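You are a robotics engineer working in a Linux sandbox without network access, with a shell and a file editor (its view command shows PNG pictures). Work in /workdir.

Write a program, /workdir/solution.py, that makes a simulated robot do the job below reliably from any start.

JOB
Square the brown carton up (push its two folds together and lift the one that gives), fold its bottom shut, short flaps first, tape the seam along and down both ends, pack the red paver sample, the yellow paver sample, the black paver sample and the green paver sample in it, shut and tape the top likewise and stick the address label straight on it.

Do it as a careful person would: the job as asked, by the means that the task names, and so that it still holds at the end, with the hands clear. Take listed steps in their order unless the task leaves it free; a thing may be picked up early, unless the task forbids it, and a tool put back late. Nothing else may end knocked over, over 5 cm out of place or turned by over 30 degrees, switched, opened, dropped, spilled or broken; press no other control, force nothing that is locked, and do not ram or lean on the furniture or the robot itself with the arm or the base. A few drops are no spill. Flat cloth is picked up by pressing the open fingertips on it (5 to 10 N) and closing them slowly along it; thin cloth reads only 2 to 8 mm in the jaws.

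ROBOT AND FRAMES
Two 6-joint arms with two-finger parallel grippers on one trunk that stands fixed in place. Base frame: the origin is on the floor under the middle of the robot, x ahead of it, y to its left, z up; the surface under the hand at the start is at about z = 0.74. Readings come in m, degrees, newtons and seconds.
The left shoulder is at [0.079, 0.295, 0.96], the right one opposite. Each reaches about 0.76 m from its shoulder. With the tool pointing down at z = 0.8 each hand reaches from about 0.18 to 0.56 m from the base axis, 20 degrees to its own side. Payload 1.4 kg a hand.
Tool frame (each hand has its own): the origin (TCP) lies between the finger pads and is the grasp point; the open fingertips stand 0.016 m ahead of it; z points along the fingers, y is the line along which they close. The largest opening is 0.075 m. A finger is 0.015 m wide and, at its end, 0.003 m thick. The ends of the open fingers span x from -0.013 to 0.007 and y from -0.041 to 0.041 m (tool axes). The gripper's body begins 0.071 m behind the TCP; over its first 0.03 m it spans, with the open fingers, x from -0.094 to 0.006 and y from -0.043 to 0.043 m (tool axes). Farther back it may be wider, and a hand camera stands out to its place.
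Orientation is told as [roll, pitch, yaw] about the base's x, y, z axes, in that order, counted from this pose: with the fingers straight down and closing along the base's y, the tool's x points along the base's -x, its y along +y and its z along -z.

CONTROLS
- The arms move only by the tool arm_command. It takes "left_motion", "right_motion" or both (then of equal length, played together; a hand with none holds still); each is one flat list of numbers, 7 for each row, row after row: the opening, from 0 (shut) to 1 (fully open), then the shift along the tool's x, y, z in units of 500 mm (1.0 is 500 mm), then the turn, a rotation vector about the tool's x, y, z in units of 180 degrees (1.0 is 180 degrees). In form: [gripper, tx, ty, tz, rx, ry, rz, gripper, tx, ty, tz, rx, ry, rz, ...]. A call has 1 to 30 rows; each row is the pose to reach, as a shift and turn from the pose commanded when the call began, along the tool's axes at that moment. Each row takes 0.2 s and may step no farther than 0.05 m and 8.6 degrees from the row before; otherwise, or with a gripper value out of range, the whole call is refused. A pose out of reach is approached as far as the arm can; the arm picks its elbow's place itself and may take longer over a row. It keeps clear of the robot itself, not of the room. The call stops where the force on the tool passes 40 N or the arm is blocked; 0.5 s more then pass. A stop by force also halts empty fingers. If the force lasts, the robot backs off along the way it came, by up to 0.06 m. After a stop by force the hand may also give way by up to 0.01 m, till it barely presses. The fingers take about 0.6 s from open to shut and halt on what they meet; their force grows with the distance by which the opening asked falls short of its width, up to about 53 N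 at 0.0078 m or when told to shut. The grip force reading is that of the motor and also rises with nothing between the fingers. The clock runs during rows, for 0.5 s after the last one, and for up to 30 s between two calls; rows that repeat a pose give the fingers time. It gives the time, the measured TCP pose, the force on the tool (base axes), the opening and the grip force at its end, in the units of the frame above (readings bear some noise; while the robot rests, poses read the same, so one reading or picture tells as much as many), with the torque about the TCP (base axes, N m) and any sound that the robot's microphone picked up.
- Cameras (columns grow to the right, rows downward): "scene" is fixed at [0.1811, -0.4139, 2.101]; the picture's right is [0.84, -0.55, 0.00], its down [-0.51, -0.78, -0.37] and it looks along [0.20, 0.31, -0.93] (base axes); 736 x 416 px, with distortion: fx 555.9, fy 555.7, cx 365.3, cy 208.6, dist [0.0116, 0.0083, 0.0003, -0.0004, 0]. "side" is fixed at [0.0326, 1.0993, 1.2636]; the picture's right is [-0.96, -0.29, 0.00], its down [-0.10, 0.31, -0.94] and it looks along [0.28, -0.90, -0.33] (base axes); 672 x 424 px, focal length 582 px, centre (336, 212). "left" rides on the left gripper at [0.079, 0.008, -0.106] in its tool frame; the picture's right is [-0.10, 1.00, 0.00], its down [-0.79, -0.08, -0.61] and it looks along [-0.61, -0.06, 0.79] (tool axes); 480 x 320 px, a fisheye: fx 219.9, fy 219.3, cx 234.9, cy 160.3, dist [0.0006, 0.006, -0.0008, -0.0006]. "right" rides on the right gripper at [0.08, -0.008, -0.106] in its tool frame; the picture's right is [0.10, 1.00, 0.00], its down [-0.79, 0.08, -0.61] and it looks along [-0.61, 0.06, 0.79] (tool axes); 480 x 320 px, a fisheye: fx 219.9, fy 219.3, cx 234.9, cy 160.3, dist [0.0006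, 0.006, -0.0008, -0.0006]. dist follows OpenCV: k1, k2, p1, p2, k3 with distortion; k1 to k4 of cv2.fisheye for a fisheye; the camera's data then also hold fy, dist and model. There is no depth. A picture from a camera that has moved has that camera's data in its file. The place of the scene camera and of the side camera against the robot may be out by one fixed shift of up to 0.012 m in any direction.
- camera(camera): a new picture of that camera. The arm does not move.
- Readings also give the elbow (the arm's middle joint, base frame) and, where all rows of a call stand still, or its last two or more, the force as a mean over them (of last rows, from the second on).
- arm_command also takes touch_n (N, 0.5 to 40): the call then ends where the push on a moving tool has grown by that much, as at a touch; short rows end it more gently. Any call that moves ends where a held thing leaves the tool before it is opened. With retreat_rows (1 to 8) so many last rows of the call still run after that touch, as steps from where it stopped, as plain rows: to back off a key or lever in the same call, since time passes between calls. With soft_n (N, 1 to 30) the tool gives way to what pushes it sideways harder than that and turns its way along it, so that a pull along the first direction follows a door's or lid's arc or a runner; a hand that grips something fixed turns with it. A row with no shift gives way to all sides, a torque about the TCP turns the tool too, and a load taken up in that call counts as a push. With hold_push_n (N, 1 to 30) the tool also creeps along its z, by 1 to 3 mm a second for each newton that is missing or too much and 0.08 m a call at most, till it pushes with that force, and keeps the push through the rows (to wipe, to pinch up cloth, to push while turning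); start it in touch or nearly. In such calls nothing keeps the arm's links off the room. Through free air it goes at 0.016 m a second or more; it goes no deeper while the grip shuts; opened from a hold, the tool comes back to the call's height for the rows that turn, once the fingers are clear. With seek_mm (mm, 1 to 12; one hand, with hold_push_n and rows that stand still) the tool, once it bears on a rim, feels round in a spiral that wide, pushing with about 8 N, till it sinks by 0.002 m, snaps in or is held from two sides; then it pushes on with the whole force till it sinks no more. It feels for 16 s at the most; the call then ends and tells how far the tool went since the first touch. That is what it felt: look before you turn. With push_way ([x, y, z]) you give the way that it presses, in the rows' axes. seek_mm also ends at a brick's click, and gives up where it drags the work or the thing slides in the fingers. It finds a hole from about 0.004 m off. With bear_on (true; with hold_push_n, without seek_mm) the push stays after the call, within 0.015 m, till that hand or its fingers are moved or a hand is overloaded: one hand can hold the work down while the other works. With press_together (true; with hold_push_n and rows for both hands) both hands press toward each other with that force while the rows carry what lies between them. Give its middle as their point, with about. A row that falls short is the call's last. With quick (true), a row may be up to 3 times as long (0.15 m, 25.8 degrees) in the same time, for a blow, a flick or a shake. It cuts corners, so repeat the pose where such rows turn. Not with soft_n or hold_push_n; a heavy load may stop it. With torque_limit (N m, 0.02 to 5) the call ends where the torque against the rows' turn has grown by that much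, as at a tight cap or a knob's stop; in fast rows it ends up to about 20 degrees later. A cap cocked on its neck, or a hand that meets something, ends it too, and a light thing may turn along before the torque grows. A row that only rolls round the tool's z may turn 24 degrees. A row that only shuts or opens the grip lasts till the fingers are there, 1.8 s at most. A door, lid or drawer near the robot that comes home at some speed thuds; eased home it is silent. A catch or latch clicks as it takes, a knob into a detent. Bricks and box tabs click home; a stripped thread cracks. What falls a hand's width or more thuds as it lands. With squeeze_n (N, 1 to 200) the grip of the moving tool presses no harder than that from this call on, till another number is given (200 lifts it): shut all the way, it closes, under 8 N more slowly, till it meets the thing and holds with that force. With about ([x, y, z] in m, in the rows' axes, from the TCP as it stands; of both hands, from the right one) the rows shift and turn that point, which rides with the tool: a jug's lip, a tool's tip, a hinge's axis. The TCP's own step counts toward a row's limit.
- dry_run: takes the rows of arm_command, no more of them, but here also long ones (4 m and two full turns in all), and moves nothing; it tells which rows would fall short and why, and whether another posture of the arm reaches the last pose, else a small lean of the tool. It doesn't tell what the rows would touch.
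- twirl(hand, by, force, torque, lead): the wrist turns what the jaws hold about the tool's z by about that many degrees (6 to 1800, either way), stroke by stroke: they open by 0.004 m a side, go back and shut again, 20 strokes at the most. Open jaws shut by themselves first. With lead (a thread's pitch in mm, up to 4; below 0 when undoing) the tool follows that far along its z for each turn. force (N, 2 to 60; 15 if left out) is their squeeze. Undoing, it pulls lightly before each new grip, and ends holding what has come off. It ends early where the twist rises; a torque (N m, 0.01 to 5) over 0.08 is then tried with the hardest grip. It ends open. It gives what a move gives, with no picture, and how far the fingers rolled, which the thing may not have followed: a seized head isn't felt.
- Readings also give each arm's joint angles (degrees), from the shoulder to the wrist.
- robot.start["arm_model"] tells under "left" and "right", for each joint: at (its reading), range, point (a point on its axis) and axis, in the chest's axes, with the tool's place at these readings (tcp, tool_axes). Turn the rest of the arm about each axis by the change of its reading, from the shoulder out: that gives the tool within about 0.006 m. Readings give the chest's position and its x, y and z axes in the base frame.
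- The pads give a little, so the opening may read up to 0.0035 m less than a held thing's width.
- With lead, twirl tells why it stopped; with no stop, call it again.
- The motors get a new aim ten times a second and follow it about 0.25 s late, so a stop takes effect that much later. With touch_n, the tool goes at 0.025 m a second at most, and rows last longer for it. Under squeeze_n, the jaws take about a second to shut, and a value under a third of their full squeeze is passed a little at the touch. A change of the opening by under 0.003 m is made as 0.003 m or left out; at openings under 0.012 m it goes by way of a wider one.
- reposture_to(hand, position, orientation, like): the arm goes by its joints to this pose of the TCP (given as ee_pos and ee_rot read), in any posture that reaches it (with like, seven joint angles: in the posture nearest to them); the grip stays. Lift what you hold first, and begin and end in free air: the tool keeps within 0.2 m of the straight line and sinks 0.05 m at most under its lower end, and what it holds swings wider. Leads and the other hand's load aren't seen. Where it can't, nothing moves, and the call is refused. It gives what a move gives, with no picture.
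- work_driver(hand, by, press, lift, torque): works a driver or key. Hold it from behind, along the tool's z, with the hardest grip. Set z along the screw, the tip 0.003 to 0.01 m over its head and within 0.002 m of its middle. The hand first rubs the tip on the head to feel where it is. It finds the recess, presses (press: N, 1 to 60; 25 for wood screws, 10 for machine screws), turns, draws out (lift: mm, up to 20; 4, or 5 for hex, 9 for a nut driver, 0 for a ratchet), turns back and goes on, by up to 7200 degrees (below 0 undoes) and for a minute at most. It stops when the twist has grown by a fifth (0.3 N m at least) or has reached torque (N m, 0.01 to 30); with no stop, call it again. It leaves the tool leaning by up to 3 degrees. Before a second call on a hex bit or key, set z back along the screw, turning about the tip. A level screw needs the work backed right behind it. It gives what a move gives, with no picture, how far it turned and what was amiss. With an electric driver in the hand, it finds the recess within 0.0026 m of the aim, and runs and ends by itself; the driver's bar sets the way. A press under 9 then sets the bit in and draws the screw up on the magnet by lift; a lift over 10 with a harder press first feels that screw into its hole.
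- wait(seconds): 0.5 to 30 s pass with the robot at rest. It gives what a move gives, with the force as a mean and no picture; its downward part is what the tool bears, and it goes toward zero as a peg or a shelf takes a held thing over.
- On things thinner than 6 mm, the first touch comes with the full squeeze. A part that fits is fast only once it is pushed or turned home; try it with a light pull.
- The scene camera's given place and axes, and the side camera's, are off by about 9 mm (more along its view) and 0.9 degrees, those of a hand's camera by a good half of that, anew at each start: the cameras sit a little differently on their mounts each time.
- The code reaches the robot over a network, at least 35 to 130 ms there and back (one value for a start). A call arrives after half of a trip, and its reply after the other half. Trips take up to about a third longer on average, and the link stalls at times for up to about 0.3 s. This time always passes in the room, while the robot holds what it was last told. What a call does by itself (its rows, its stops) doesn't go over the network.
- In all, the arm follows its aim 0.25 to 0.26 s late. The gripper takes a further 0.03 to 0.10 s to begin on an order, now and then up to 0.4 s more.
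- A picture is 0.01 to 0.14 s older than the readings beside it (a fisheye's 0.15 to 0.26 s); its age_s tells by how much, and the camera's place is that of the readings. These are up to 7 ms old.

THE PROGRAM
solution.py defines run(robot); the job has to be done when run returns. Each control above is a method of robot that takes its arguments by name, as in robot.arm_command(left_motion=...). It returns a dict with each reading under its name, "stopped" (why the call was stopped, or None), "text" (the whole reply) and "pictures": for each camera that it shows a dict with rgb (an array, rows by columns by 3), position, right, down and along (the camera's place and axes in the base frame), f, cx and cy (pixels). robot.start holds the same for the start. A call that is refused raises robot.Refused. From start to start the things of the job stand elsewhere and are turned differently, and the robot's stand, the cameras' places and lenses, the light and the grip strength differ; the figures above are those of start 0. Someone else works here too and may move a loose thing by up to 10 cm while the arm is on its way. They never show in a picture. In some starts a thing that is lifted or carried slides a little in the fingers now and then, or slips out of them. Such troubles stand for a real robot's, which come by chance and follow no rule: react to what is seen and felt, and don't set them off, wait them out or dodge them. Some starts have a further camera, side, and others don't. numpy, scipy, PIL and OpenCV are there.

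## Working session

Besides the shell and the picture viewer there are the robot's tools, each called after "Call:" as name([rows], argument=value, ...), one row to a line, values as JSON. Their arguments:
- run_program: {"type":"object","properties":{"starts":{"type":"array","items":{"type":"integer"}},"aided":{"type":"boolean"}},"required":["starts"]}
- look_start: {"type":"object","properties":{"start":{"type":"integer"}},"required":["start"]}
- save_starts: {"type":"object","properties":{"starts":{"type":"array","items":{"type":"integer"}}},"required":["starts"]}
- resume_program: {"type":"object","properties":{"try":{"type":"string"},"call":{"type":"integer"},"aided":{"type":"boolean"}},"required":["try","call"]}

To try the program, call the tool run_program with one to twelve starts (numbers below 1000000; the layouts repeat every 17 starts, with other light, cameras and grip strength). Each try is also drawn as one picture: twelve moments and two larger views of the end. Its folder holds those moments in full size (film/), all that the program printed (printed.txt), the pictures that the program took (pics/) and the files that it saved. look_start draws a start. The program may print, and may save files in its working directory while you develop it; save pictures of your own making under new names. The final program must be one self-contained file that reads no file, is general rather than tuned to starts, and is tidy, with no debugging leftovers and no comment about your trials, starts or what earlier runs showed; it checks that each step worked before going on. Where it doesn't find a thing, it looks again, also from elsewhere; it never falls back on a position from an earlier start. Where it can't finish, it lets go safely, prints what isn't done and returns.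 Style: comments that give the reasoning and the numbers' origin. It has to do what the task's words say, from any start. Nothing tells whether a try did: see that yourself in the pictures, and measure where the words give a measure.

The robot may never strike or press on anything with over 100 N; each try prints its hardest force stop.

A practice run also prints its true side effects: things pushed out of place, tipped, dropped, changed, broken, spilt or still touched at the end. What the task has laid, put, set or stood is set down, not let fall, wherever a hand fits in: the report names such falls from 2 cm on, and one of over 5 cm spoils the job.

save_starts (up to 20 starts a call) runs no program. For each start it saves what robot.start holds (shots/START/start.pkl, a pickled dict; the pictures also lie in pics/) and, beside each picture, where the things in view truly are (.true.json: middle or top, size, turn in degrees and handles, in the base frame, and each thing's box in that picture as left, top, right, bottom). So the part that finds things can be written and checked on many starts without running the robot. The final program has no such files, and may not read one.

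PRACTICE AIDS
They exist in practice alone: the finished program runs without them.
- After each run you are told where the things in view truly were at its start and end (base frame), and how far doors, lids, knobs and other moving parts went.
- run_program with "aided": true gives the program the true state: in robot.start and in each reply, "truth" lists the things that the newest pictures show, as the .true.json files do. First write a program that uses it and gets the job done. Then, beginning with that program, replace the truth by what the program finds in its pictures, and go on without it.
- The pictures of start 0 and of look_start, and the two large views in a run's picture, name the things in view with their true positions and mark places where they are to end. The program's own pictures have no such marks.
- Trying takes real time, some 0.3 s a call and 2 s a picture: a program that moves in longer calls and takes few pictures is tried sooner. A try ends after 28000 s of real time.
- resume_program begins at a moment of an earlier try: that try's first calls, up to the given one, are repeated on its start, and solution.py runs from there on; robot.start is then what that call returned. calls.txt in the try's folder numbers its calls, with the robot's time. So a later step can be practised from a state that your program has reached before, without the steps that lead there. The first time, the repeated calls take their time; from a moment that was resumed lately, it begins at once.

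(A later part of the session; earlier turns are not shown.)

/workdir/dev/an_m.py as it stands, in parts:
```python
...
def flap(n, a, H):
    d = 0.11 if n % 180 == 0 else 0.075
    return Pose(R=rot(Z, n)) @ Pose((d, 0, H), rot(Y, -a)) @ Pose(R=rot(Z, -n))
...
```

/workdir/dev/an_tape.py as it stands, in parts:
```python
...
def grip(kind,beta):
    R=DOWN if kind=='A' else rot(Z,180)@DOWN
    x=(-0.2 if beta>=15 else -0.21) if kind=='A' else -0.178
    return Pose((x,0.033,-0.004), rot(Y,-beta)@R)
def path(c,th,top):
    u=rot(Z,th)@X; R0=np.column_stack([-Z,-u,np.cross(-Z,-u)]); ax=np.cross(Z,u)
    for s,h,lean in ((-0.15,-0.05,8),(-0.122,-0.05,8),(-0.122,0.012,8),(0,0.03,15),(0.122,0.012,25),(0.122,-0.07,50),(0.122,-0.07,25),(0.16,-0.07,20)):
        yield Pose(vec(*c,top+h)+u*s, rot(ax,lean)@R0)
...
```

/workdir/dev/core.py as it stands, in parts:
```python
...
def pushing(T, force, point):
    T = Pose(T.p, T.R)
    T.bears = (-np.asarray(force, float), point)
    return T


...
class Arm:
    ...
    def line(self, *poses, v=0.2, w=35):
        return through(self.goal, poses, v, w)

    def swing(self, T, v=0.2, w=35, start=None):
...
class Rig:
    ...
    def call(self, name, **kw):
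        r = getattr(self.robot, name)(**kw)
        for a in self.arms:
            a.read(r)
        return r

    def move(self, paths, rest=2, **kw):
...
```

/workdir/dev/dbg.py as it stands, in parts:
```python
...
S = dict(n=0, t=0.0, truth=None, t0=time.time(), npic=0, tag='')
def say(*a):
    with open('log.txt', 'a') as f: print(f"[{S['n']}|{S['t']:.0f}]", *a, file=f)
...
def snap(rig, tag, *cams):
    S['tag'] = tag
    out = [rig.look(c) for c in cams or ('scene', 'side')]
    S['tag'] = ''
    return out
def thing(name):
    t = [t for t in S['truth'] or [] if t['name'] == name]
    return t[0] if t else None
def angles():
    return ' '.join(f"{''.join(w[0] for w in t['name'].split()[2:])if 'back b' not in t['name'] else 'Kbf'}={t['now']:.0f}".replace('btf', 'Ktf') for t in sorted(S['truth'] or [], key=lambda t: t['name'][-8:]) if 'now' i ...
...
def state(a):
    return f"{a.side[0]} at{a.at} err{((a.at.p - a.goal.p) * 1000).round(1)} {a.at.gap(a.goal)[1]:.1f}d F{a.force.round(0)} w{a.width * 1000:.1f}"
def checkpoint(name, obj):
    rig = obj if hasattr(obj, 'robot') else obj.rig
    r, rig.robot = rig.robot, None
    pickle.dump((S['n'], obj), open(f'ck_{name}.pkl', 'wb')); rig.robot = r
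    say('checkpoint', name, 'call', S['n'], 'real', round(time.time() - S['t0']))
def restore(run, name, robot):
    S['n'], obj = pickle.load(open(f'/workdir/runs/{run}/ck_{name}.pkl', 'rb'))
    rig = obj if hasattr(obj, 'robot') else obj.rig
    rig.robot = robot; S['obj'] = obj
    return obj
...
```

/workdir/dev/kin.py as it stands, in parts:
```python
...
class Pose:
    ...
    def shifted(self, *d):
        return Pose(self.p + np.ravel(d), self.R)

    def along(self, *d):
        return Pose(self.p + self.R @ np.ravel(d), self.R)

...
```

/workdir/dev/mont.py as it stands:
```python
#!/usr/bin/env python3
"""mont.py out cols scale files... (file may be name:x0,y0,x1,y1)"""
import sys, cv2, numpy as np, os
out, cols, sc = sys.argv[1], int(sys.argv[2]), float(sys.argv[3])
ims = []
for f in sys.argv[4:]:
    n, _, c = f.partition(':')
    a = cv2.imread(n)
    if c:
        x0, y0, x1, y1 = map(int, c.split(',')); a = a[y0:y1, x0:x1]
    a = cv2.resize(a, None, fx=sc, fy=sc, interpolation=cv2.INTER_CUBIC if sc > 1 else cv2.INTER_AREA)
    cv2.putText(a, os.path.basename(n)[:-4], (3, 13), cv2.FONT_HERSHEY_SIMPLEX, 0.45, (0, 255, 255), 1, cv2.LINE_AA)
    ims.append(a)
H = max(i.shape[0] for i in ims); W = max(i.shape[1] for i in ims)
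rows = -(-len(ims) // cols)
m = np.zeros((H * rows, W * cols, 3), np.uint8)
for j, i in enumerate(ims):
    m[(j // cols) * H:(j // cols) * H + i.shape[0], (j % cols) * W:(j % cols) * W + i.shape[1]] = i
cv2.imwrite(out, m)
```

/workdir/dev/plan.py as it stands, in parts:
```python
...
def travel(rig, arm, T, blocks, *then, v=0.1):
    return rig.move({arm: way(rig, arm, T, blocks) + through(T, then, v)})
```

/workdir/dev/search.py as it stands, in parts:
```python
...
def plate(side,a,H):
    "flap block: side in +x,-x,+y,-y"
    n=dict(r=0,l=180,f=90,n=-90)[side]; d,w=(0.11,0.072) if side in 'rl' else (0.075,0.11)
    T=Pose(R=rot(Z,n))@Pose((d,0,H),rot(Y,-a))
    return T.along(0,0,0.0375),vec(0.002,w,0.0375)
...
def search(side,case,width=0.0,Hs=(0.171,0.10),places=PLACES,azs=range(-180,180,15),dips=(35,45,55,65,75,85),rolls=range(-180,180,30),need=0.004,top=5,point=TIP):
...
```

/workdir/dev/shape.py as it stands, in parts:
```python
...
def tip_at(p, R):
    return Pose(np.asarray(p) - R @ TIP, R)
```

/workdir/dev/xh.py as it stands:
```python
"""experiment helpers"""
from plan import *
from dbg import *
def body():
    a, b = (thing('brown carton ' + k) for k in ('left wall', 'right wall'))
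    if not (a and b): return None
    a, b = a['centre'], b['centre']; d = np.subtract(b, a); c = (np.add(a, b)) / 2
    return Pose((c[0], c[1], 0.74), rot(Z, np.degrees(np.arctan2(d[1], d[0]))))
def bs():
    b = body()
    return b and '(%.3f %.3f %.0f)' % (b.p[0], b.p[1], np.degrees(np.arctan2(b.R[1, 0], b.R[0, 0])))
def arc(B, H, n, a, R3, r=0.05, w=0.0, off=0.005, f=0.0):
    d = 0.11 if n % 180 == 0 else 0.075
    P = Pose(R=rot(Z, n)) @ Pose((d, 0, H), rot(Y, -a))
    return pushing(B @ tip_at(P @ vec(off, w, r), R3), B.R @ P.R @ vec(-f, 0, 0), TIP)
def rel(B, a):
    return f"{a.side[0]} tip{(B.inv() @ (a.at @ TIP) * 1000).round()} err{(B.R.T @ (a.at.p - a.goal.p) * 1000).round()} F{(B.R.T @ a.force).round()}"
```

```bash
cd /workdir; cat dev/search.py; cat runs/029_start9/solution.py runs/030_start9/solution.py; cat runs/029_start9/log.txt runs/030_start9/log.txt | cut -c1-230
```

```text
import sys; sys.path.insert(0,'/workdir/dev')
from shape import *
KIN={s:Kinematics(s) for s in ('left','right')}
PLACES=[Pose((0.42,-0.11,0.74),rot(Z,-60)),Pose((0.46,-0.13,0.74),rot(Z,-60))]
def plate(side,a,H):
    "flap block: side in +x,-x,+y,-y"
    n=dict(r=0,l=180,f=90,n=-90)[side]; d,w=(0.11,0.072) if side in 'rl' else (0.075,0.11)
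    T=Pose(R=rot(Z,n))@Pose((d,0,H),rot(Y,-a))
    return T.along(0,0,0.0375),vec(0.002,w,0.0375)
def walls(H): return [(Pose((x,y,H/2)),vec(0.002 if x else 0.11,0.002 if y else 0.075,H/2)) for x,y in ((0.11,0),(-0.11,0),(0,0.075),(0,-0.075))]
def search(side,case,width=0.0,Hs=(0.171,0.10),places=PLACES,azs=range(-180,180,15),dips=(35,45,55,65,75,85),rolls=range(-180,180,30),need=0.004,top=5,point=TIP):
    "case(H) -> list of (tip point, blocks) in the box frame"
    hb=hand_balls(width); hb=hb[hb[:,2]<-0.02]; res=[]
    for az in azs:
      for dip in dips:
        for roll in rolls:
            R=aim(az,dip,roll); cl=1
            Ts=[]
            for H in Hs:
                for p,blocks in case(H):
                    T=Pose(p-R@point,R); Ts.append(T); b=placed(T,hb)
                    cl=min([cl,(b[:,2]-b[:,3]).min()]+[from_block(b,P,h).min() for P,h in blocks])
                    if cl<need: break
                if cl<need: break
            if cl<need: continue
            m=99
            for B in places:
                for T in Ts:
                    m=min(m,KIN[side].margin(B@T))
                    if m<0: break
                if m<0: break
            if m>0: res.append((round(min(m/20,cl/0.012),2),az,dip,roll,int(m),round(float(cl)*1000)))
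    return [tuple(float(x) if i==0 else x for i,x in enumerate(r)) for r in sorted(res,reverse=True)[:top]]
import sys
sys.path.insert(0, '/workdir/dev')
from shape import *
from dbg import *
def body():
    a, b = (thing('brown carton ' + k) for k in ('left wall', 'right wall'))
    if not (a and b): return None
    a, b = a['centre'], b['centre']; d = np.subtract(b, a); c = (np.add(a, b)) / 2
    return Pose((c[0], c[1], 0.74), rot(Z, np.degrees(np.arctan2(d[1], d[0]))))
@guarded
def run(robot):
    rig = restore('028_start9', 'one', robot); L, R = rig.arms
    B = Pose((0.415, -0.0805, 0.74), rot(Z, -60)); H = 0.171
    def arc(n, a, R3, r=0.055, w=0.0, off=0.005, f=0.0):
        d = 0.11 if n % 180 == 0 else 0.075
        P = Pose(R=rot(Z, n)) @ Pose((d, 0, H), rot(Y, -a))
        return pushing(B @ tip_at(P @ vec(off, w, r), R3), B.R @ P.R @ vec(-f, 0, 0), TIP)
    RR = aim(125, 75, 35)
    rig.go(R, arc(0, 0, aim(130, 55, 15), off=0.03), v=0.05); snap(rig, 'rest', 'left'); say(angles(), body())
    rig.go(R, arc(0, 0, RR, w=-0.04, off=0.03))
    for a in (0, 10, 20, 30, 45, 60, 75, 90):
        rig.go(R, arc(0, a, RR, w=-0.04), v=0.04); snap(rig, 'a%d' % a, 'left')
        say(a, 'tip', (B.inv() @ (R.at @ TIP) - vec(0.11, 0, H)).round(3), 'err', (B.R.T @ (R.at.p - R.goal.p) * 1000).round(), 'F', (B.R.T @ R.force).round(), angles())
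    snap(rig, 'end', 'right', 'scene')
    checkpoint('one', rig)
import sys
sys.path.insert(0, '/workdir/dev')
from xh import *
@guarded
def run(robot):
    rig = restore('029_start9', 'one', robot); L, R = rig.arms
    B = Pose((0.412, -0.083, 0.74), rot(Z, -60.5)); H = 0.171
    A = lambda *a, **k: arc(B, H, *a, **k)
    def see(tag, cam='left'):
        snap(rig, tag, cam); say(tag, rel(B, L), rel(B, R), angles(), bs())
    RR = aim(125, 75, 35); RD = aim(120, 75, -15)
    rig.go(R, A(0, 90, RR, 0.05, -0.04, f=3), v=0.04); see('90')
    rig.go(R, A(0, 60, RR, 0.05, -0.04), A(0, 25, RR, 0.05, -0.04), v=0.05); see('rel90')
    rig.go(R, A(0, 30, RD, 0.04), *[A(0, a, RD, 0.037, f=4.5) for a in (60, 75, 90, 105, 120, 135)], v=0.05); see('135')
    rig.go(R, *[A(0, a, RD, 0.037) for a in (120, 100, 80, 60)], A(0, 50, RD, 0.04).shifted(0, 0, 0.04), v=0.06); see('rel135')
    RB = rot(X, 30) @ aim(180, 68, 180); R.opening = 0.8
    back = lambda off, f=0: pushing(B @ tip_at(vec(0.11 + off, 0, H - 0.025), RB), B.R @ vec(-f, 0, 0), TIP)
    rig.go(R, R.goal.shifted(B.R @ vec(0.05, 0, 0.02))); rig.jump(R, back(0.04).shifted(0, 0, 0.06)); rig.go(R, back(0.025), back(0.008), v=0.08)
    RL = aim(0, 48, 0); RE = aim(15, 70, 15)
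    rig.grip(L, 0.3); rig.go(L, L.goal.shifted(0, 0, 0.05), v=0.1); L.opening = 0
    rig.go(L, A(180, 0, RL, 0.11, off=0.03), A(180, 0, RL, 0.055, off=0.02), v=0.15); see('l0', 'right')
    rig.move({L: L.line(A(180, 0, RL, 0.055, f=1.5), A(180, 10, RL, 0.055, f=4), A(180, 25, RL, 0.055, f=4.5), v=0.04), R: R.line(back(0.005, 4.5), v=0.04)}); see('l25', 'right')
    rig.move({L: L.line(A(180, 45, RL, 0.05, f=4), A(180, 60, RL, 0.05, f=3.5), v=0.04), R: R.line(back(0.005, 1.5), v=0.04)}); see('l60', 'right')
    rig.move({L: L.line(A(180, 75, RE, 0.04, f=4), A(180, 90, RE, 0.04, f=4), v=0.04), R: R.line(back(0.02), v=0.04)}); see('l90', 'right')
    rig.go(L, *[A(180, a, RE, 0.037, f=4.5) for a in (105, 120, 135)], v=0.05); see('l135', 'right')
    rig.go(L, *[A(180, a, RE, 0.037) for a in (120, 100, 80, 60)], A(180, 50, RE, 0.04).shifted(0, 0, 0.06), v=0.06); see('lrel', 'right')
    rig.go(R, R.goal.shifted(0, 0, 0.08))
    checkpoint('shorts', rig)
[120|188] bw=94 lw=86 rw=86 rbf=2 fbf=-0 lbf=0 Kbf=-5 ftf=2 ltf=0 (0.4110 -0.0895 0.7400 | -180.0 0.0 119.0)
[123|192] 0 tip [ 0.01  -0.039  0.049] err [ 4.  2. -6.] F [2. 3. 0.] bw=94 lw=86 rw=86 rbf=2 fbf=-0 lbf=0 Kbf=-5 ftf=2 ltf=0
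[125|194] 10 tip [ 0.005 -0.038  0.049] err [10.  2. -6.] F [2. 1. 0.] bw=94 lw=86 rw=86 rbf=5 fbf=-0 lbf=0 Kbf=-5 ftf=1 ltf=0
[127|195] 20 tip [ 0.001 -0.038  0.049] err [14.  2. -4.] F [ 2. -3. -1.] bw=91 lw=89 rw=89 rbf=8 fbf=-0 lbf=0 Kbf=-5 ftf=1 ltf=0
[129|197] 30 tip [-0.003 -0.037  0.049] err [19.  3. -1.] F [5. 2. 2.] bw=91 lw=89 rw=89 rbf=11 fbf=-0 lbf=0 Kbf=-5 ftf=1 ltf=0
[131|198] 45 tip [-0.011 -0.037  0.046] err [24.  3.  4.] F [5. 1. 3.] bw=91 lw=89 rw=89 rbf=20 fbf=-0 lbf=0 Kbf=-5 ftf=1 ltf=0
[133|200] 60 tip [-0.024 -0.036  0.037] err [20.  3.  5.] F [ 4. -1.  2.] bw=91 lw=89 rw=89 rbf=39 fbf=-0 lbf=0 Kbf=-5 ftf=1 ltf=0
[135|201] 75 tip [-0.035 -0.036  0.025] err [16.  4.  6.] F [2. 1. 4.] bw=91 lw=89 rw=89 rbf=58 fbf=-0 lbf=0 Kbf=-5 ftf=1 ltf=0
[137|203] 90 tip [-0.041 -0.036  0.012] err [13.  4.  7.] F [ 1. -2.  2.] bw=91 lw=89 rw=89 rbf=76 fbf=-0 lbf=0 Kbf=-5 ftf=1 Ktf=0
[139|203] checkpoint one call 139 real 140
[139|203] end real 140
[141|205] 90 l tip[-41. -73. 218.] err[-1. -2.  2.] F[-2. -1. -0.] r tip[ 68. -32. 176.] err[ 8.  8. -0.] F[0. 1. 2.] bw=91 lw=89 rw=89 rbf=84 fbf=-0 lbf=0 Kbf=-5 rtf=-0 ftf=1 (0.409 -0.084 -61)
[143|207] rel90 l tip[-41. -73. 218.] err[-1. -2.  2.] F[-2. -1.  0.] r tip[ 91. -42. 220.] err[-2. -2.  1.] F[-2.  0.  1.] bw=88 lw=92 rw=92 fbf=-0 rbf=43 lbf=0 Kbf=-5 ftf=1 rtf=-0 (0.407 -0.081 -61)
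[145|211] 135 l tip[-41. -73. 218.] err[-1. -2.  2.] F[-0. -1.  0.] r tip[ 85.  -1. 155.] err[ 5. -1.  6.] F[-3.  1.  6.] bw=93 lw=87 rw=87 rbf=120 fbf=-0 lbf=0 Kbf=-5 rtf=-0 ftf=1 (0.410 -0.086 -61)
[147|215] rel135 l tip[-41. -73. 218.] err[-1. -2.  2.] F[ 0. -0.  0.] r tip[ 83.  -3. 243.] err[ 0. -3.  3.] F[-1. -2. -1.] bw=93 lw=87 rw=87 fbf=-0 rbf=63 lbf=0 Kbf=-5 ftf=0 ltf=0 (0.410 -0.086 -61)
[154|229] l0 l tip[-132.    1.  222.] err[-2.  1. -4.] F[-1.  0. -1.] r tip[124.   0. 140.] err[ 6.  0. -6.] F[ 4.  2. -1.] bw=91 lw=89 rw=89 lbf=0 rbf=63 fbf=-0 Kbf=-5 ftf=0 Ktf=0 (0.409 -0.082 -60)
[156|231] l25 l tip[-94.   1. 219.] err[-3.  1. -4.] F[-5. -1.  1.] r tip[111.  -0. 142.] err[-4. -0. -4.] F[ 4.  1. -2.] bw=96 lw=84 rw=84 lbf=32 rbf=63 Kbf=-7 fbf=-1 ftf=0 ltf=0 (0.399 -0.076 -56)
[158|234] l60 l tip[-76.   2. 202.] err[-7.  1.  2.] F[-6. -1.  5.] r tip[114.  -0. 141.] err[-1. -0. -5.] F[ 3.  2. -2.] bw=96 lw=84 rw=84 lbf=55 rbf=63 Kbf=-7 fbf=-4 ltf=0 ftf=0 (0.400 -0.077 -56)
[160|236] l90 l tip[-56.   4. 190.] err[13.  3. 13.] F[-2. -0.  4.] r tip[131.  -2. 148.] err[ 1. -2.  2.] F[ 0. -0.  2.] bw=93 lw=87 rw=87 lbf=68 rbf=63 Kbf=-7 fbf=-2 ltf=0 ftf=0 (0.406 -0.091 -57)
[162|238] l135 l tip[-96.  -0. 141.] err[-15.  -0.  -7.] F[ 1. -0.  2.] r tip[131.  -1. 148.] err[ 1. -1.  2.] F[1. 1. 1.] bw=93 lw=87 rw=87 lbf=119 rbf=62 Kbf=-7 fbf=-1 ltf=0 rtf=-0 Ktf=0 (0.376 -0.046 -57)
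[164|242] lrel l tip[-84.   1. 263.] err[-2.  1.  3.] F[-1.  0.  1.] r tip[131.  -1. 148.] err[ 1. -1.  2.] F[1. 1. 1.] bw=93 lw=87 rw=87 lbf=63 rbf=62 Kbf=-7 fbf=-1 rtf=-0 ftf=0 Ktf=0 (0.377 -0.047 -57)
[165|243] checkpoint shorts call 165 real 167
[165|243] end real 167
```

```bash
cd /workdir; cat > dev/an_m2.py <<'E'
from search import *
from an_m import flap
PL=[Pose((0.41,-0.07,0.74),rot(Z,-57)),Pose((0.46,-0.13,0.74),rot(Z,-57))]
for y in (0.02,0.035,0.05):
  print('R hold short', y, search('right', lambda H: [(vec(0.068,y,H+z),[plate('n',a,H),plate('f',0,H),plate('r',fa,H)]) for a,z,fa in ((0,0.035,60),(20,-0.002,98),(35,-0.002,98))], places=PL, azs=range(60,181,15), dips=(45,55,60,65,70,75), rolls=range(-90,91,30), top=4))
for x in (0.03,0.06):
  print('R near 45..95', x, search('right', lambda H: [(flap(-90,a,H)@vec(x,-0.005,0.055),[plate('n',a,H),plate('f',0,H)]) for a in (40,70,95)], places=PL, azs=range(60,181,15), dips=(45,55,60,65,70,75), rolls=range(-90,91,30), top=8))
E
cd dev; time python an_m2.py
```

```text
R hold short 0.02 [(1.26, 90, 70, 0, 25, 16), (1.15, 60, 65, -30, 35, 14), (1.14, 75, 70, 0, 26, 14), (1.12, 75, 70, -30, 28, 13)]
R hold short 0.035 [(1.41, 90, 65, 0, 32, 17), (1.26, 90, 60, 0, 41, 15), (1.24, 105, 65, 0, 27, 15), (1.24, 75, 65, 0, 34, 15)]
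R hold short 0.05 [(1.38, 60, 70, 60, 27, 17), (1.28, 75, 70, 60, 26, 15), (1.27, 105, 70, -60, 25, 15), (1.08, 90, 70, 90, 26, 13)]
R near 45..95 0.03 [(2.42, 90, 55, 0, 49, 29), (2.42, 75, 55, 0, 50, 29), (2.42, 60, 55, 0, 50, 29), (2.4, 105, 55, 0, 48, 29), (2.4, 75, 60, 30, 47, 29), (2.37, 75, 60, -60, 48, 28), (2.36, 90, 60, -30, 47, 30), (2.36, 75, 60, 60, 49, 28)]
R near 45..95 0.06 [(2.42, 90, 55, 0, 50, 29), (2.42, 75, 55, 0, 50, 29), (2.42, 60, 55, 0, 51, 29), (2.39, 75, 60, -30, 47, 30), (2.37, 75, 60, 30, 47, 29), (2.37, 75, 60, -60, 49, 28), (2.36, 75, 60, 60, 49, 28), (2.34, 75, 60, 0, 46, 31)]
real	0m2.547s
user	0m2.714s
sys	0m0.032s
```

```bash
cd /workdir; cat >> dev/xh.py <<'E'
def flap(n, a, H):
    d = 0.11 if n % 180 == 0 else 0.075
    return Pose(R=rot(Z, n)) @ Pose((d, 0, H), rot(Y, -a)) @ Pose(R=rot(Z, -n))
E
cat > solution.py <<'E'
import sys
sys.path.insert(0, '/workdir/dev')
from xh import *
@guarded
def run(robot):
    rig = restore('030_start9', 'shorts', robot); L, R = rig.arms
    B = Pose((0.379, -0.046, 0.74), rot(Z, -57)); H = 0.171
    A = lambda *a, **k: arc(B, H, *a, **k)
    blk = [(B @ Pose((0, 0, 0.123)), vec(0.112, 0.08, 0.125))]
    def see(tag, cam='left'):
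        snap(rig, tag, cam); say(tag, rel(B, L), rel(B, R), angles(), bs())
    def fork(b, z=-0.007, y=0.003, f=0):
        return pushing(B @ (Pose((0, -0.072, H - 0.007), rot(X, -b)) @ tip_at(vec(-0.074, -y - 0.003, z + 0.007), aim(0, 38, 0))), vec(0, 0, -f), TIP)
    L.opening = 0.6; R.opening = 0
    travel(rig, L, fork(0, 0.11, 0), blk, fork(0, 0.055, 0)); rig.grip(L, 0); say(state(L))
    RD = aim(90, 65, 0); w = 0.035
    travel(rig, R, A(0, 40, RD, 0.045, w).shifted(0, 0, 0.07), blk, A(0, 50, RD, 0.045, w))
    rig.grip(L, 0.17)
    rig.move({L: L.line(fork(0, 0.02, f=1), fork(0, f=4), v=0.05), R: R.line(A(0, 75, RD, 0.045, w, f=1), A(0, 98, RD, 0.045, w, f=3), v=0.05)})
    see('down')
    rig.go(L, fork(30, f=5), w=15); see('t30')
    RN = aim(95, 55, 0); N = lambda a, r=0.055, **k: A(-90, a, RN, r, 0.04, **k)
    rig.go(R, A(0, 80, RD, 0.045, w), A(0, 80, RD, 0.045, w).shifted(0, 0, 0.10), v=0.12)
    rig.go(L, fork(48, f=5), w=15)
    rig.go(R, N(40, 0.1, off=0.03), N(40, off=0.015), v=0.12); rig.go(R, N(45, f=2), v=0.04); see('over')
    checkpoint('over', rig)
    rig.grip(L, 0.22)
    rig.move({L: L.line(fork(48, 0.005).along(0, 0, -0.01), fork(48, 0.02).along(0, 0, -0.06), v=0.08), R: R.line(N(47, f=3.5))}); see('out')
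    rig.go(R, *[N(a, f=f) for a, f in ((60, 4), (75, 4), (92, 5), (92, 8))], v=0.04); see('n90')
    checkpoint('near', rig)
    pin = lambda a, r=0.05, f=0: pushing(B @ flap(90, a, H) @ Pose((-0.06, 0, r), aim(0, 50, 0)), vec(0, 0, -f), 0 * Z)
    L.opening = 0.6
    rig.go(L, L.goal.shifted(0, 0, 0.04), pin(0, 0.12), pin(0), v=0.12); rig.grip(L, 0); say(state(L))
    rig.go(L, pin(10, f=3), pin(30, f=3), pin(50, f=3), w=15); see('f50')
    rig.go(L, pin(70, f=3), w=15); see('f70')
    rig.go(L, pin(50), pin(37)); rig.grip(L, 0.3); rig.go(L, pin(37, 0.11)); see('frel')
    checkpoint('both', rig)
    L.opening = 0.9; RS = aim(0, 45, 0)
    def straddle(y, z, f=0): return pushing(B @ tip_at(vec(-0.06, y, H + 0.004 + z), RS), vec(0, 0, -f), TIP)
    rig.go(L, straddle(0.02, 0.085), straddle(0.02, 0.05), v=0.1)
    rig.go(L, straddle(0.012, 0.035, 3), straddle(0.003, 0.015, 5), straddle(0, 0, 6), straddle(0, 0, 12), v=0.04); see('shut')
    rig.go(R, R.goal.along(0, 0, -0.08), v=0.1); see('alone'); snap(rig, 'alone', 'right', 'side', 'scene')
    checkpoint('shut', rig)
E
```

```text
(no output)
```

Call:
resume_program(try="030_start9", call=165, aided=true)

```text
start 9: the program ran to its end; ended at 302 s after 36 calls; force stops 0; side effects: sample carton left bottom is still touched; picture: runs/037_start9/film.png
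truly, at the start (base frame, m): brown carton middle [0.41, -0.025, 0.742], turned -90.0 degrees; paver sample middle [0.312, 0.151, 0.757], turned -53.0 degrees; brown carton inside top [0.368, -0.025, 0.818], turned -90.0 degrees; paver sample middle [0.493, 0.338, 0.757], turned -121.0 degrees; paver sample middle [0.422, 0.204, 0.757], turned -15.0 degrees; paver sample middle [0.299, 0.344, 0.757], turned 126.0 degrees; address label middle [0.53, 0.22, 0.815], turned -90.0 degrees; brown carton left bottom flap middle [0.328, 0.01, 0.748], turned to 0.0 degrees (shut 90.0, open 0.0); brown carton front bottom flap middle [0.324, -0.025, 0.742], turned to 0.0 degrees (shut 90.0, open 0.0); brown carton back bottom flap middle [0.324, -0.175, 0.751], turned to 0.0 degrees (shut 90.0, open 0.0); brown carton left wall middle [0.41, 0.01, 0.748], turned to 2.0 degrees (shut 90.0, open 0.0); brown carton back wall middle [0.41, -0.175, 0.751], turned to 178.0 degrees (shut 90.0, open 0.0); brown carton left top flap middle [0.492, 0.01, 0.748], turned to 0.0 degrees (shut 90.0, open 0.0); brown carton front top flap middle [0.496, -0.025, 0.742], turned to 0.0 degrees (shut 90.0, open 0.0); label feeder middle [0.556, 0.22, 0.777], turned -90.0 degrees; brown carton back top flap middle [0.496, -0.175, 0.751], turned to 0.0 degrees (shut 90.0, open 0.0)
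truly, at the end (base frame, m): brown carton middle [0.272, -0.04, 0.864], turned -51.0 degrees; paver sample middle [0.31, 0.154, 0.757], turned -54.0 degrees; brown carton inside top [0.331, 0.009, 0.906], turned -51.0 degrees; paver sample middle [0.493, 0.338, 0.757], turned -121.0 degrees; paver sample middle [0.422, 0.204, 0.757], turned -15.0 degrees; paver sample middle [0.299, 0.344, 0.757], turned 126.0 degrees; address label middle [0.53, 0.22, 0.815], turned -90.0 degrees; brown carton left bottom flap middle [0.284, 0.064, 0.895], turned to 110.6 degrees (shut 90.0, open 0.0); brown carton left wall middle [0.263, 0.093, 0.864], turned to 87.3 degrees (shut 90.0, open 0.0); brown carton back wall middle [0.395, 0.052, 0.864], turned to 92.7 degrees (shut 90.0, open 0.0); brown carton front bottom flap middle [0.28, -0.033, 0.949], turned to 15.7 degrees (shut 90.0, open 0.0); brown carton back bottom flap middle [0.399, 0.055, 0.95], turned to -7.2 degrees (shut 90.0, open 0.0); brown carton right bottom flap middle [0.383, -0.052, 0.921], turned to 70.8 degrees (shut 90.0, open 0.0); brown carton left top flap middle [0.265, 0.091, 0.782], turned to 3.0 degrees (shut 90.0, open 0.0); brown carton back top flap middle [0.396, 0.051, 0.778], turned to 0.1 degrees (shut 90.0, open 0.0); brown carton front top flap middle [0.273, -0.039, 0.778], turned to 1.4 degrees (shut 90.0, open 0.0)
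truly, parts that move: brown carton left bottom flap turns from 90 (shut) to 0 (open) degrees: 0 at the start, 0 to 111.5 on the way, 110.6 at the end; brown carton front bottom flap turns from 90 (shut) to 0 (open) degrees: 0 at the start, -1.4 to 40.5 on the way, 15.7 at the end; brown carton back bottom flap turns from 90 (shut) to 0 (open) degrees: 0 at the start, -7.2 to 0 on the way, -7.2 at the end; brown carton left wall turns from 90 (shut) to 0 (open) degrees: 2 at the start, 2 to 87.8 on the way, 87.3 at the end; brown carton back wall turns from 90 (shut) to 0 (open) degrees: 178 at the start, 92.2 to 178 on the way, 92.7 at the end; brown carton left top flap turns from 90 (shut) to 0 (open) degrees: 0 at the start, 0 to 3 on the way, 3 at the end; brown carton front top flap turns from 90 (shut) to 0 (open) degrees: 0 at the start, -0.5 to 5.4 on the way, 1.4 at the end; brown carton back top flap turns from 90 (shut) to 0 (open) degrees: 0 at the start, 0 to 0.4 on the way, 0.1 at the end
```

```bash
cd /workdir; d=$(ls -d runs/*|tail -1); cat $d/log.txt | cut -c1-220; python dev/mont.py v/a.png 4 0.8 $d/p*_left.png $d/p*_side.png:100,50,580,370
```

```text
[167|248] l at(0.2672 -0.0135 0.9700 | -0.7 -51.5 -56.5) err[-1.6  0.5 -2.2] 0.7d F[ 0. -0.  0.] w2.6
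[171|257] down l tip[-72. -75. 165.] err[2. 3. 1.] F[0. 0. 3.] r tip[ 72.  34. 167.] err[ 7. -1. -2.] F[0. 1. 2.] bw=92 lw=88 rw=88 rbf=98 lbf=106 fbf=0 Kbf=-7 rtf=-0 ltf=0 (0.375 -0.047 -57)
[173|260] t30 l tip[-72. -75. 165.] err[ 2.  2. -2.] F[1. 0. 4.] r tip[ 72.  34. 167.] err[ 7. -1. -2.] F[1. 1. 2.] bw=92 lw=88 rw=88 rbf=98 lbf=112 fbf=23 Kbf=-7 rtf=-0 ltf=0 (0.376 -0.047 -57)
[178|269] over l tip[-69. -67. 168.] err[ 5.  9. -0.] F[-1. -1.  7.] r tip[ 40. -37. 212.] err[ 0.  2. -1.] F[ 1. -1. -0.] bw=93 lw=87 rw=87 fbf=40 lbf=109 rbf=83 Kbf=-7 ltf=0 ftf=0 (0.384 -0.044 -55)
[178|269] checkpoint over call 178 real 95
[181|272] out l tip[-119.  -24.  209.] err[ 2.  4. -2.] F[ 0.  1. -1.] r tip[ 39. -32. 211.] err[-1.  6. -1.] F[ 0. -0.  0.] lw=87 rw=87 lbf=88 fbf=23 rbf=77 Kbf=-7 ltf=0 ftf=-0 rtf=-0 (0.384 0.002 -60)
[183|275] n90 l tip[-120.  -18.  201.] err[ 2. 10. -9.] F[ 1.  1. -0.] r tip[ 38. -21. 177.] err[-2. -1.  3.] F[-1. -3.  9.] lw=87 rw=87 lbf=88 fbf=25 rbf=78 Kbf=-7 ftf=-0 ltf=0 rtf=-0 (0.397 0.021 -55)
[183|275] checkpoint near call 183 real 122
[185|281] l at(0.4085 0.0467 0.9609 | 0.5 -39.7 -57.4) err[-0.7  1.6 -0.1] 0.5d F[-1.  1. -1.] w0.0
[187|285] f50 l tip[-56.  65. 225.] err[-7. 21. 26.] F[-5.  5. 12.] r tip[ 41. -54. 147.] err[  1. -32. -26.] F[ 0. -3.  4.] bw=93 lw=87 rw=87 Kbf=-7 lbf=88 fbf=19 rbf=74 ftf=2 rtf=-0 (0.376 0.016 -49)
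[189|288] f70 l tip[-55.  59. 257.] err[-6. 21. 69.] F[-13.   6.  23.] r tip[ 46. -57. 146.] err[  6. -35. -26.] F[ 3. -3.  4.] bw=93 lw=87 rw=87 Kbf=-7 fbf=21 rbf=75 lbf=88 ftf=5 rtf=-0 (0.372 0.007 -46)
[193|293] frel l tip[-46.  14. 253.] err[ 2. -1.  1.] F[ 0. -0.  1.] r tip[ 45. -55. 147.] err[  5. -34. -26.] F[ 1. -2.  2.] bw=93 lw=87 rw=87 fbf=19 lbf=88 rbf=74 Kbf=-7 ftf=2 rtf=-0 (0.373 0.010 -45)
[193|293] checkpoint both call 193 real 178
[196|299] shut l tip[-71.  17. 169.] err[-10.  16.  -6.] F[-3.  5. 11.] r tip[ 44. -56. 147.] err[  4. -34. -26.] F[ 1. -3.  4.] bw=93 lw=87 rw=87 lbf=89 fbf=20 Kbf=-7 rbf=75 ftf=2 ltf=2 (0.365 0.009 -39)
[198|301] alone l tip[-93.  -3. 139.] err[-31.  -3. -34.] F[2. 1. 4.] r tip[ 43. -67. 240.] err[-1. -2.  0.] F[-1. -2. -0.] bw=93 lw=87 lbf=110 fbf=16 Kbf=-7 rbf=71 ltf=3 Ktf=0 ftf=1 None
[201|301] checkpoint shut call 201 real 213
[201|301] end real 213[ WARN:0@0.045] global loadsave.cpp:275 findDecoder imread_('runs/037_start9/p*_side.png'): can't open/read file: check file path/integrity
Traceback (most recent call last):
  File "/workdir/dev/mont.py", line 10, in <module>
    x0, y0, x1, y1 = map(int, c.split(',')); a = a[y0:y1, x0:x1]
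                                                 ~^^^^^^^^^^^^^^
TypeError: 'NoneType' object is not subscriptable
```

View /workdir/v/a.png

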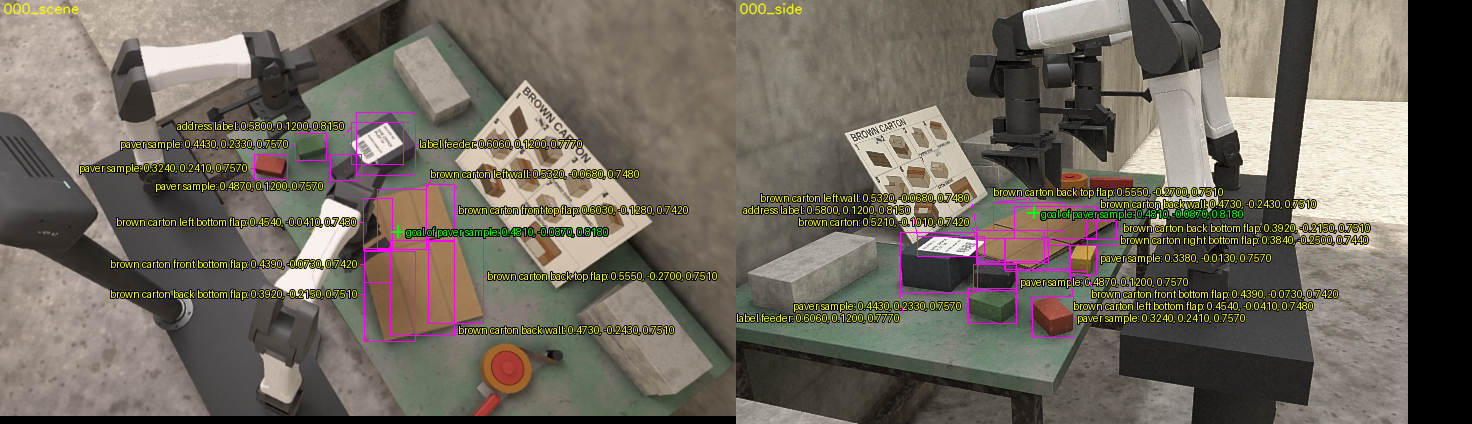

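```bash
cd /workdir; d=$(ls -d runs/*|tail -1); python dev/mont.py v/a.png 3 1.0 $(ls $d/p*_left.png | head -6)
```

```text
(no output)
```

View /workdir/v/a.png

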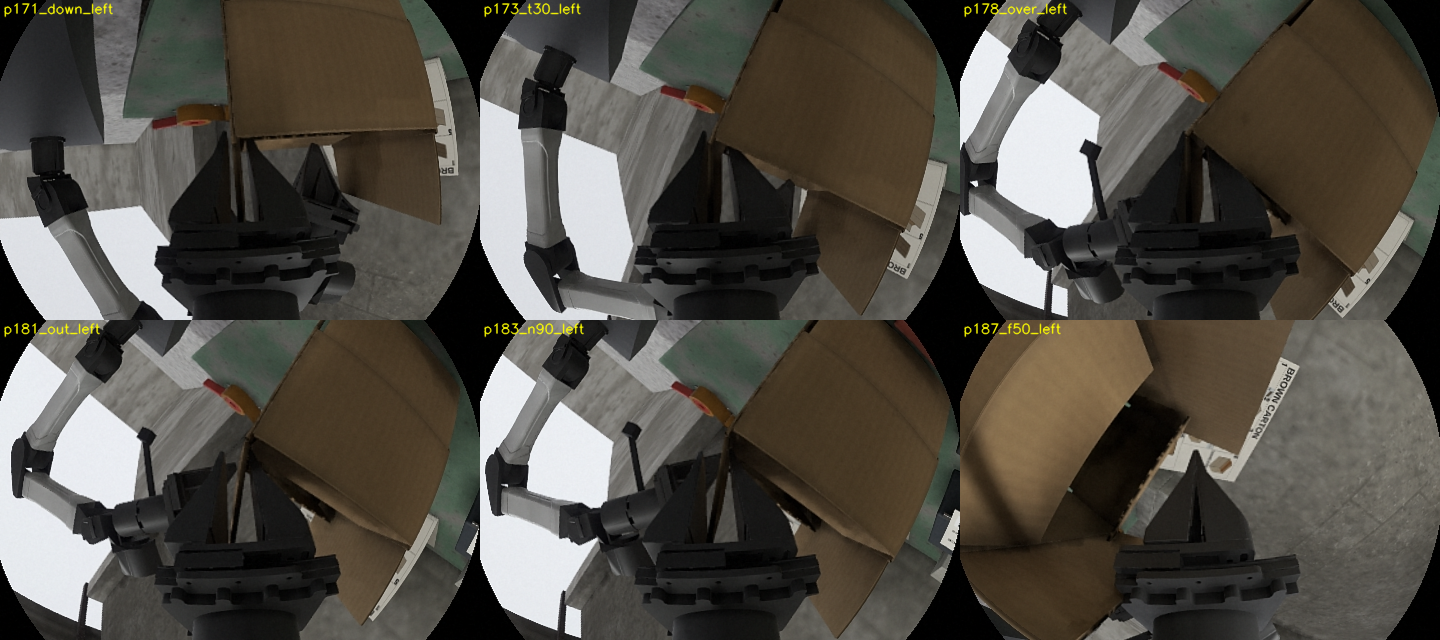

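```bash
cd /workdir; cat > solution.py <<'E'
import sys
sys.path.insert(0, '/workdir/dev')
from xh import *
@guarded
def run(robot):
    rig = restore('037_start9', 'over', robot); L, R = rig.arms
    B = Pose((0.379, -0.046, 0.74), rot(Z, -57)); H = 0.171
    def see(tag, cam='left'):
        snap(rig, tag, cam); say(tag, rel(B, L), rel(B, R), angles(), bs())
    def fork(b, z=-0.007, y=0.003, f=0):
        return pushing(B @ (Pose((0, -0.072, H - 0.007), rot(X, -b)) @ tip_at(vec(-0.074, -y - 0.003, z + 0.007), aim(0, 38, 0))), vec(0, 0, -f), TIP)
    RN = aim(95, 55, 0)
    def N(z, f, y=-0.034): return pushing(B @ tip_at(vec(0.04, y, H + 0.008 + z), RN), vec(0, 0, -f), TIP)
    rig.go(R, N(0.025, 5), v=0.03); see('press')
    rig.grip(L, 0.25)
    rig.go(L, fork(48, 0.015), v=0.05); see('up')
    rig.go(L, fork(48, 0.03).along(0, 0, -0.07), v=0.08); see('out')
    rig.go(R, N(0.012, 6), N(0, 8), v=0.04); see('n90')
    checkpoint('near', rig)
    if thing('brown carton front bottom flap')['now'] < 70: return
    pin = lambda a, r=0.05, f=0: pushing(B @ flap(90, a, H) @ Pose((-0.06, 0.004, r), aim(0, 50, 0)), vec(0, 0, -f), 0 * Z)
    L.opening = 0.7
    rig.go(L, L.goal.shifted(0, 0, 0.04), pin(0, 0.12), pin(0), v=0.12); rig.grip(L, 0); say(state(L))
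    if L.width < 0.001: return
    rig.go(L, pin(10, f=3), pin(30, f=3), pin(50, f=3), w=15); see('f50')
    rig.go(L, pin(70, f=3), w=15); see('f70')
    rig.go(L, pin(50), pin(37)); rig.grip(L, 0.3); rig.go(L, pin(37, 0.11)); see('frel')
    checkpoint('both', rig)
    L.opening = 0.9; RS = aim(0, 45, 0)
    def straddle(y, z, f=0): return pushing(B @ tip_at(vec(-0.06, y, H + 0.004 + z), RS), vec(0, 0, -f), TIP)
    rig.go(L, straddle(0.02, 0.085), straddle(0.02, 0.05), v=0.1)
    rig.go(L, straddle(0.012, 0.035, 3), straddle(0.003, 0.015, 5), straddle(0, 0, 6), straddle(0, 0, 12), v=0.04); see('shut')
    rig.go(R, R.goal.along(0, 0, -0.08), v=0.1); see('alone'); snap(rig, 'alone', 'right', 'scene')
    checkpoint('shut', rig)
E
```

```text
(no output)
```

Call:
resume_program(try="037_start9", call=178, aided=true)

```text
start 9: the program ran to its end; ended at 278 s after 9 calls; force stops 0; side effects: none; picture: runs/038_start9/film.png
truly, at the start (base frame, m): brown carton middle [0.41, -0.025, 0.742], turned -90.0 degrees; paver sample middle [0.312, 0.151, 0.757], turned -53.0 degrees; brown carton inside top [0.368, -0.025, 0.818], turned -90.0 degrees; paver sample middle [0.493, 0.338, 0.757], turned -121.0 degrees; paver sample middle [0.422, 0.204, 0.757], turned -15.0 degrees; paver sample middle [0.299, 0.344, 0.757], turned 126.0 degrees; address label middle [0.53, 0.22, 0.815], turned -90.0 degrees; brown carton left bottom flap middle [0.328, 0.01, 0.748], turned to 0.0 degrees (shut 90.0, open 0.0); brown carton front bottom flap middle [0.324, -0.025, 0.742], turned to 0.0 degrees (shut 90.0, open 0.0); brown carton back bottom flap middle [0.324, -0.175, 0.751], turned to 0.0 degrees (shut 90.0, open 0.0); brown carton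 left wall middle [0.41, 0.01, 0.748], turned to 2.0 degrees (shut 90.0, open 0.0); brown carton back wall middle [0.41, -0.175, 0.751], turned to 178.0 degrees (shut 90.0, open 0.0); brown carton left top flap middle [0.492, 0.01, 0.748], turned to 0.0 degrees (shut 90.0, open 0.0); brown carton front top flap middle [0.496, -0.025, 0.742], turned to 0.0 degrees (shut 90.0, open 0.0); label feeder middle [0.556, 0.22, 0.777], turned -90.0 degrees; brown carton back top flap middle [0.496, -0.175, 0.751], turned to 0.0 degrees (shut 90.0, open 0.0)
truly, at the end (base frame, m): brown carton middle [0.329, -0.061, 0.864], turned -53.0 degrees; paver sample middle [0.312, 0.151, 0.757], turned -53.0 degrees; brown carton inside top [0.39, -0.015, 0.906], turned -53.0 degrees; paver sample middle [0.493, 0.338, 0.757], turned -121.0 degrees; paver sample middle [0.422, 0.204, 0.757], turned -15.0 degrees; paver sample middle [0.299, 0.344, 0.757], turned 126.0 degrees; address label middle [0.53, 0.22, 0.815], turned -90.0 degrees; brown carton front bottom flap middle [0.34, -0.053, 0.948], turned to 21.0 degrees (shut 90.0, open 0.0); brown carton left bottom flap middle [0.347, 0.04, 0.91], turned to 88.0 degrees (shut 90.0, open 0.0); brown carton right bottom flap middle [0.438, -0.077, 0.917], turned to 76.0 degrees (shut 90.0, open 0.0); brown carton left wall middle [0.325, 0.072, 0.864], turned to 87.4 degrees (shut 90.0, open 0.0); brown carton right wall middle [0.459, -0.108, 0.864], turned to 87.4 degrees (shut 90.0, open 0.0); brown carton front top flap middle [0.328, -0.061, 0.778], turned to -0.4 degrees (shut 90.0, open 0.0); brown carton back bottom flap middle [0.459, 0.028, 0.95], turned to -7.2 degrees (shut 90.0, open 0.0); brown carton right top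 flap middle [0.459, -0.108, 0.782], turned to -0.0 degrees (shut 90.0, open 0.0); brown carton back wall middle [0.456, 0.025, 0.864], turned to 92.6 degrees (shut 90.0, open 0.0)
truly, parts that move: brown carton left bottom flap turns from 90 (shut) to 0 (open) degrees: 0 at the start, 0 to 111.5 on the way, 88 at the end; brown carton front bottom flap turns from 90 (shut) to 0 (open) degrees: 0 at the start, -1.4 to 43.6 on the way, 21 at the end; brown carton back bottom flap turns from 90 (shut) to 0 (open) degrees: 0 at the start, -7.2 to 0 on the way, -7.2 at the end; brown carton left wall turns from 90 (shut) to 0 (open) degrees: 2 at the start, 2 to 87.8 on the way, 87.4 at the end; brown carton back wall turns from 90 (shut) to 0 (open) degrees: 178 at the start, 92.2 to 178 on the way, 92.6 at the end; brown carton left top flap turns from 90 (shut) to 0 (open) degrees: 0 at the start, 0 to 0 on the way, 0 at the end; brown carton front top flap turns from 90 (shut) to 0 (open) degrees: 0 at the start, -0.4 to 0.5 on the way, -0.4 at the end; brown carton back top flap turns from 90 (shut) to 0 (open) degrees: 0 at the start, 0 to 0.4 on the way, 0.4 at the end
```

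```bash
cd /workdir; d=$(ls -d runs/*|tail -1); cat $d/log.txt | cut -c1-220; rm v/a.png; python dev/mont.py v/a.png 4 0.8 $d/p*_left.png $(ls $d/p*_right.png 2>/dev/null)
```

```text
[179|270] ODD arm_command ['stopped: stopped in row 4 (left hand): the held thing left the tool; the commanded pose is now the measured one']
[180|270] press l tip[-67. -66. 170.] err[7. 9. 1.] F[-1.  0.  2.] r tip[ 40. -35. 208.] err[0. 0. 0.] F[ 1. -2.  2.] bw=93 lw=87 rw=87 fbf=44 lbf=108 rbf=84 Kbf=-7 ltf=0 ftf=0 (0.384 -0.044 -55)
[183|273] up l tip[-63. -51. 198.] err[10.  8. 14.] F[ 1.  1. -2.] r tip[ 41. -33. 211.] err[0. 2. 3.] F[ 2. -1.  1.] bw=93 lw=87 rw=87 fbf=30 lbf=88 rbf=80 Kbf=-7 ltf=0 ftf=-0 (0.393 -0.034 -52)
[185|276] out l tip[-120.  -14.  242.] err[ 8.  2. 19.] F[-1. -2.  1.] r tip[ 40. -34. 211.] err[-0.  1.  3.] F[-1. -1.  1.] bw=93 lw=87 rw=87 fbf=21 rbf=76 lbf=88 Kbf=-7 ftf=-0 rtf=-0 (0.392 -0.018 -53)
[187|278] n90 l tip[-120.  -14.  242.] err[ 8.  2. 19.] F[-2. -3. -0.] r tip[ 39. -67. 148.] err[ -1. -32. -30.] F[1. 1. 1.] bw=93 lw=87 rw=87 fbf=21 lbf=88 rbf=76 Kbf=-7 ftf=-0 rtf=-0 (0.392 -0.018 -53)
[187|278] checkpoint near call 187 real 116
[187|278] end real 116
```

View /workdir/v/a.png

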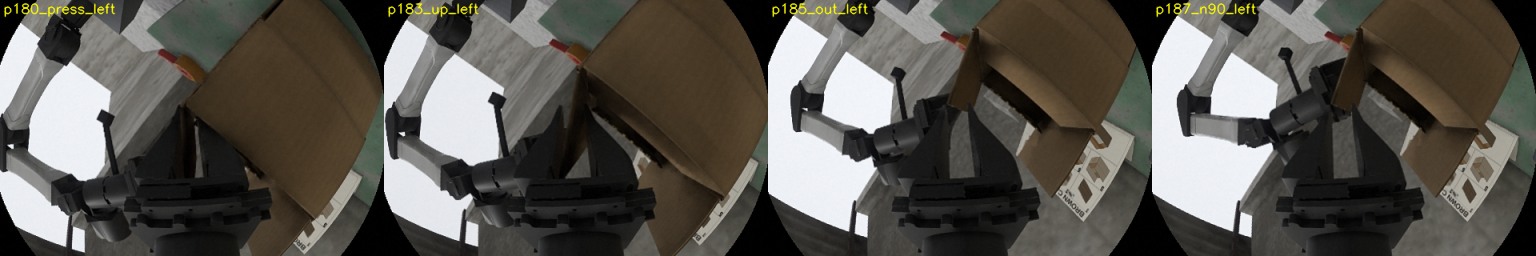

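```bash
cd /workdir; cat > solution.py <<'E'
import sys
sys.path.insert(0, '/workdir/dev')
from xh import *
@guarded
def run(robot):
    rig = restore('006_start9', 'cal', robot); L, R = rig.arms
    L.opening = R.opening = 0
    TR = tip_at(vec(0.36, -0.40, 0.74), aim(0, 70, 0)); TL = tip_at(vec(0.38, 0.45, 0.74), aim(0, 70, 0))
    rig.move({R: R.swing(TR.shifted(0, 0, 0.1)), L: L.swing(TL.shifted(0, 0, 0.1))})
    rig.move({R: R.line(TR.shifted(0, 0, 0.01), pushing(TR, vec(0, 0, -15), TIP), v=0.08), L: L.line(TL.shifted(0, 0, 0.02), v=0.08)})
    say(state(L), state(R))
    c = R.cmd
    rig.go(L, TL.shifted(0, 0, -0.03), v=0.03, touch_n=5)
    say(state(L), state(R)); say(S['last']['text'])
    rig.call('wait', seconds=1); say(state(L), state(R))
    rig.go(R, TR.shifted(0, 0, 0.05), v=0.08); say(state(R))
    rig.go(L, TL.shifted(0, 0, 0.05), v=0.08); say(state(L))
E
```

```text
(no output)
```

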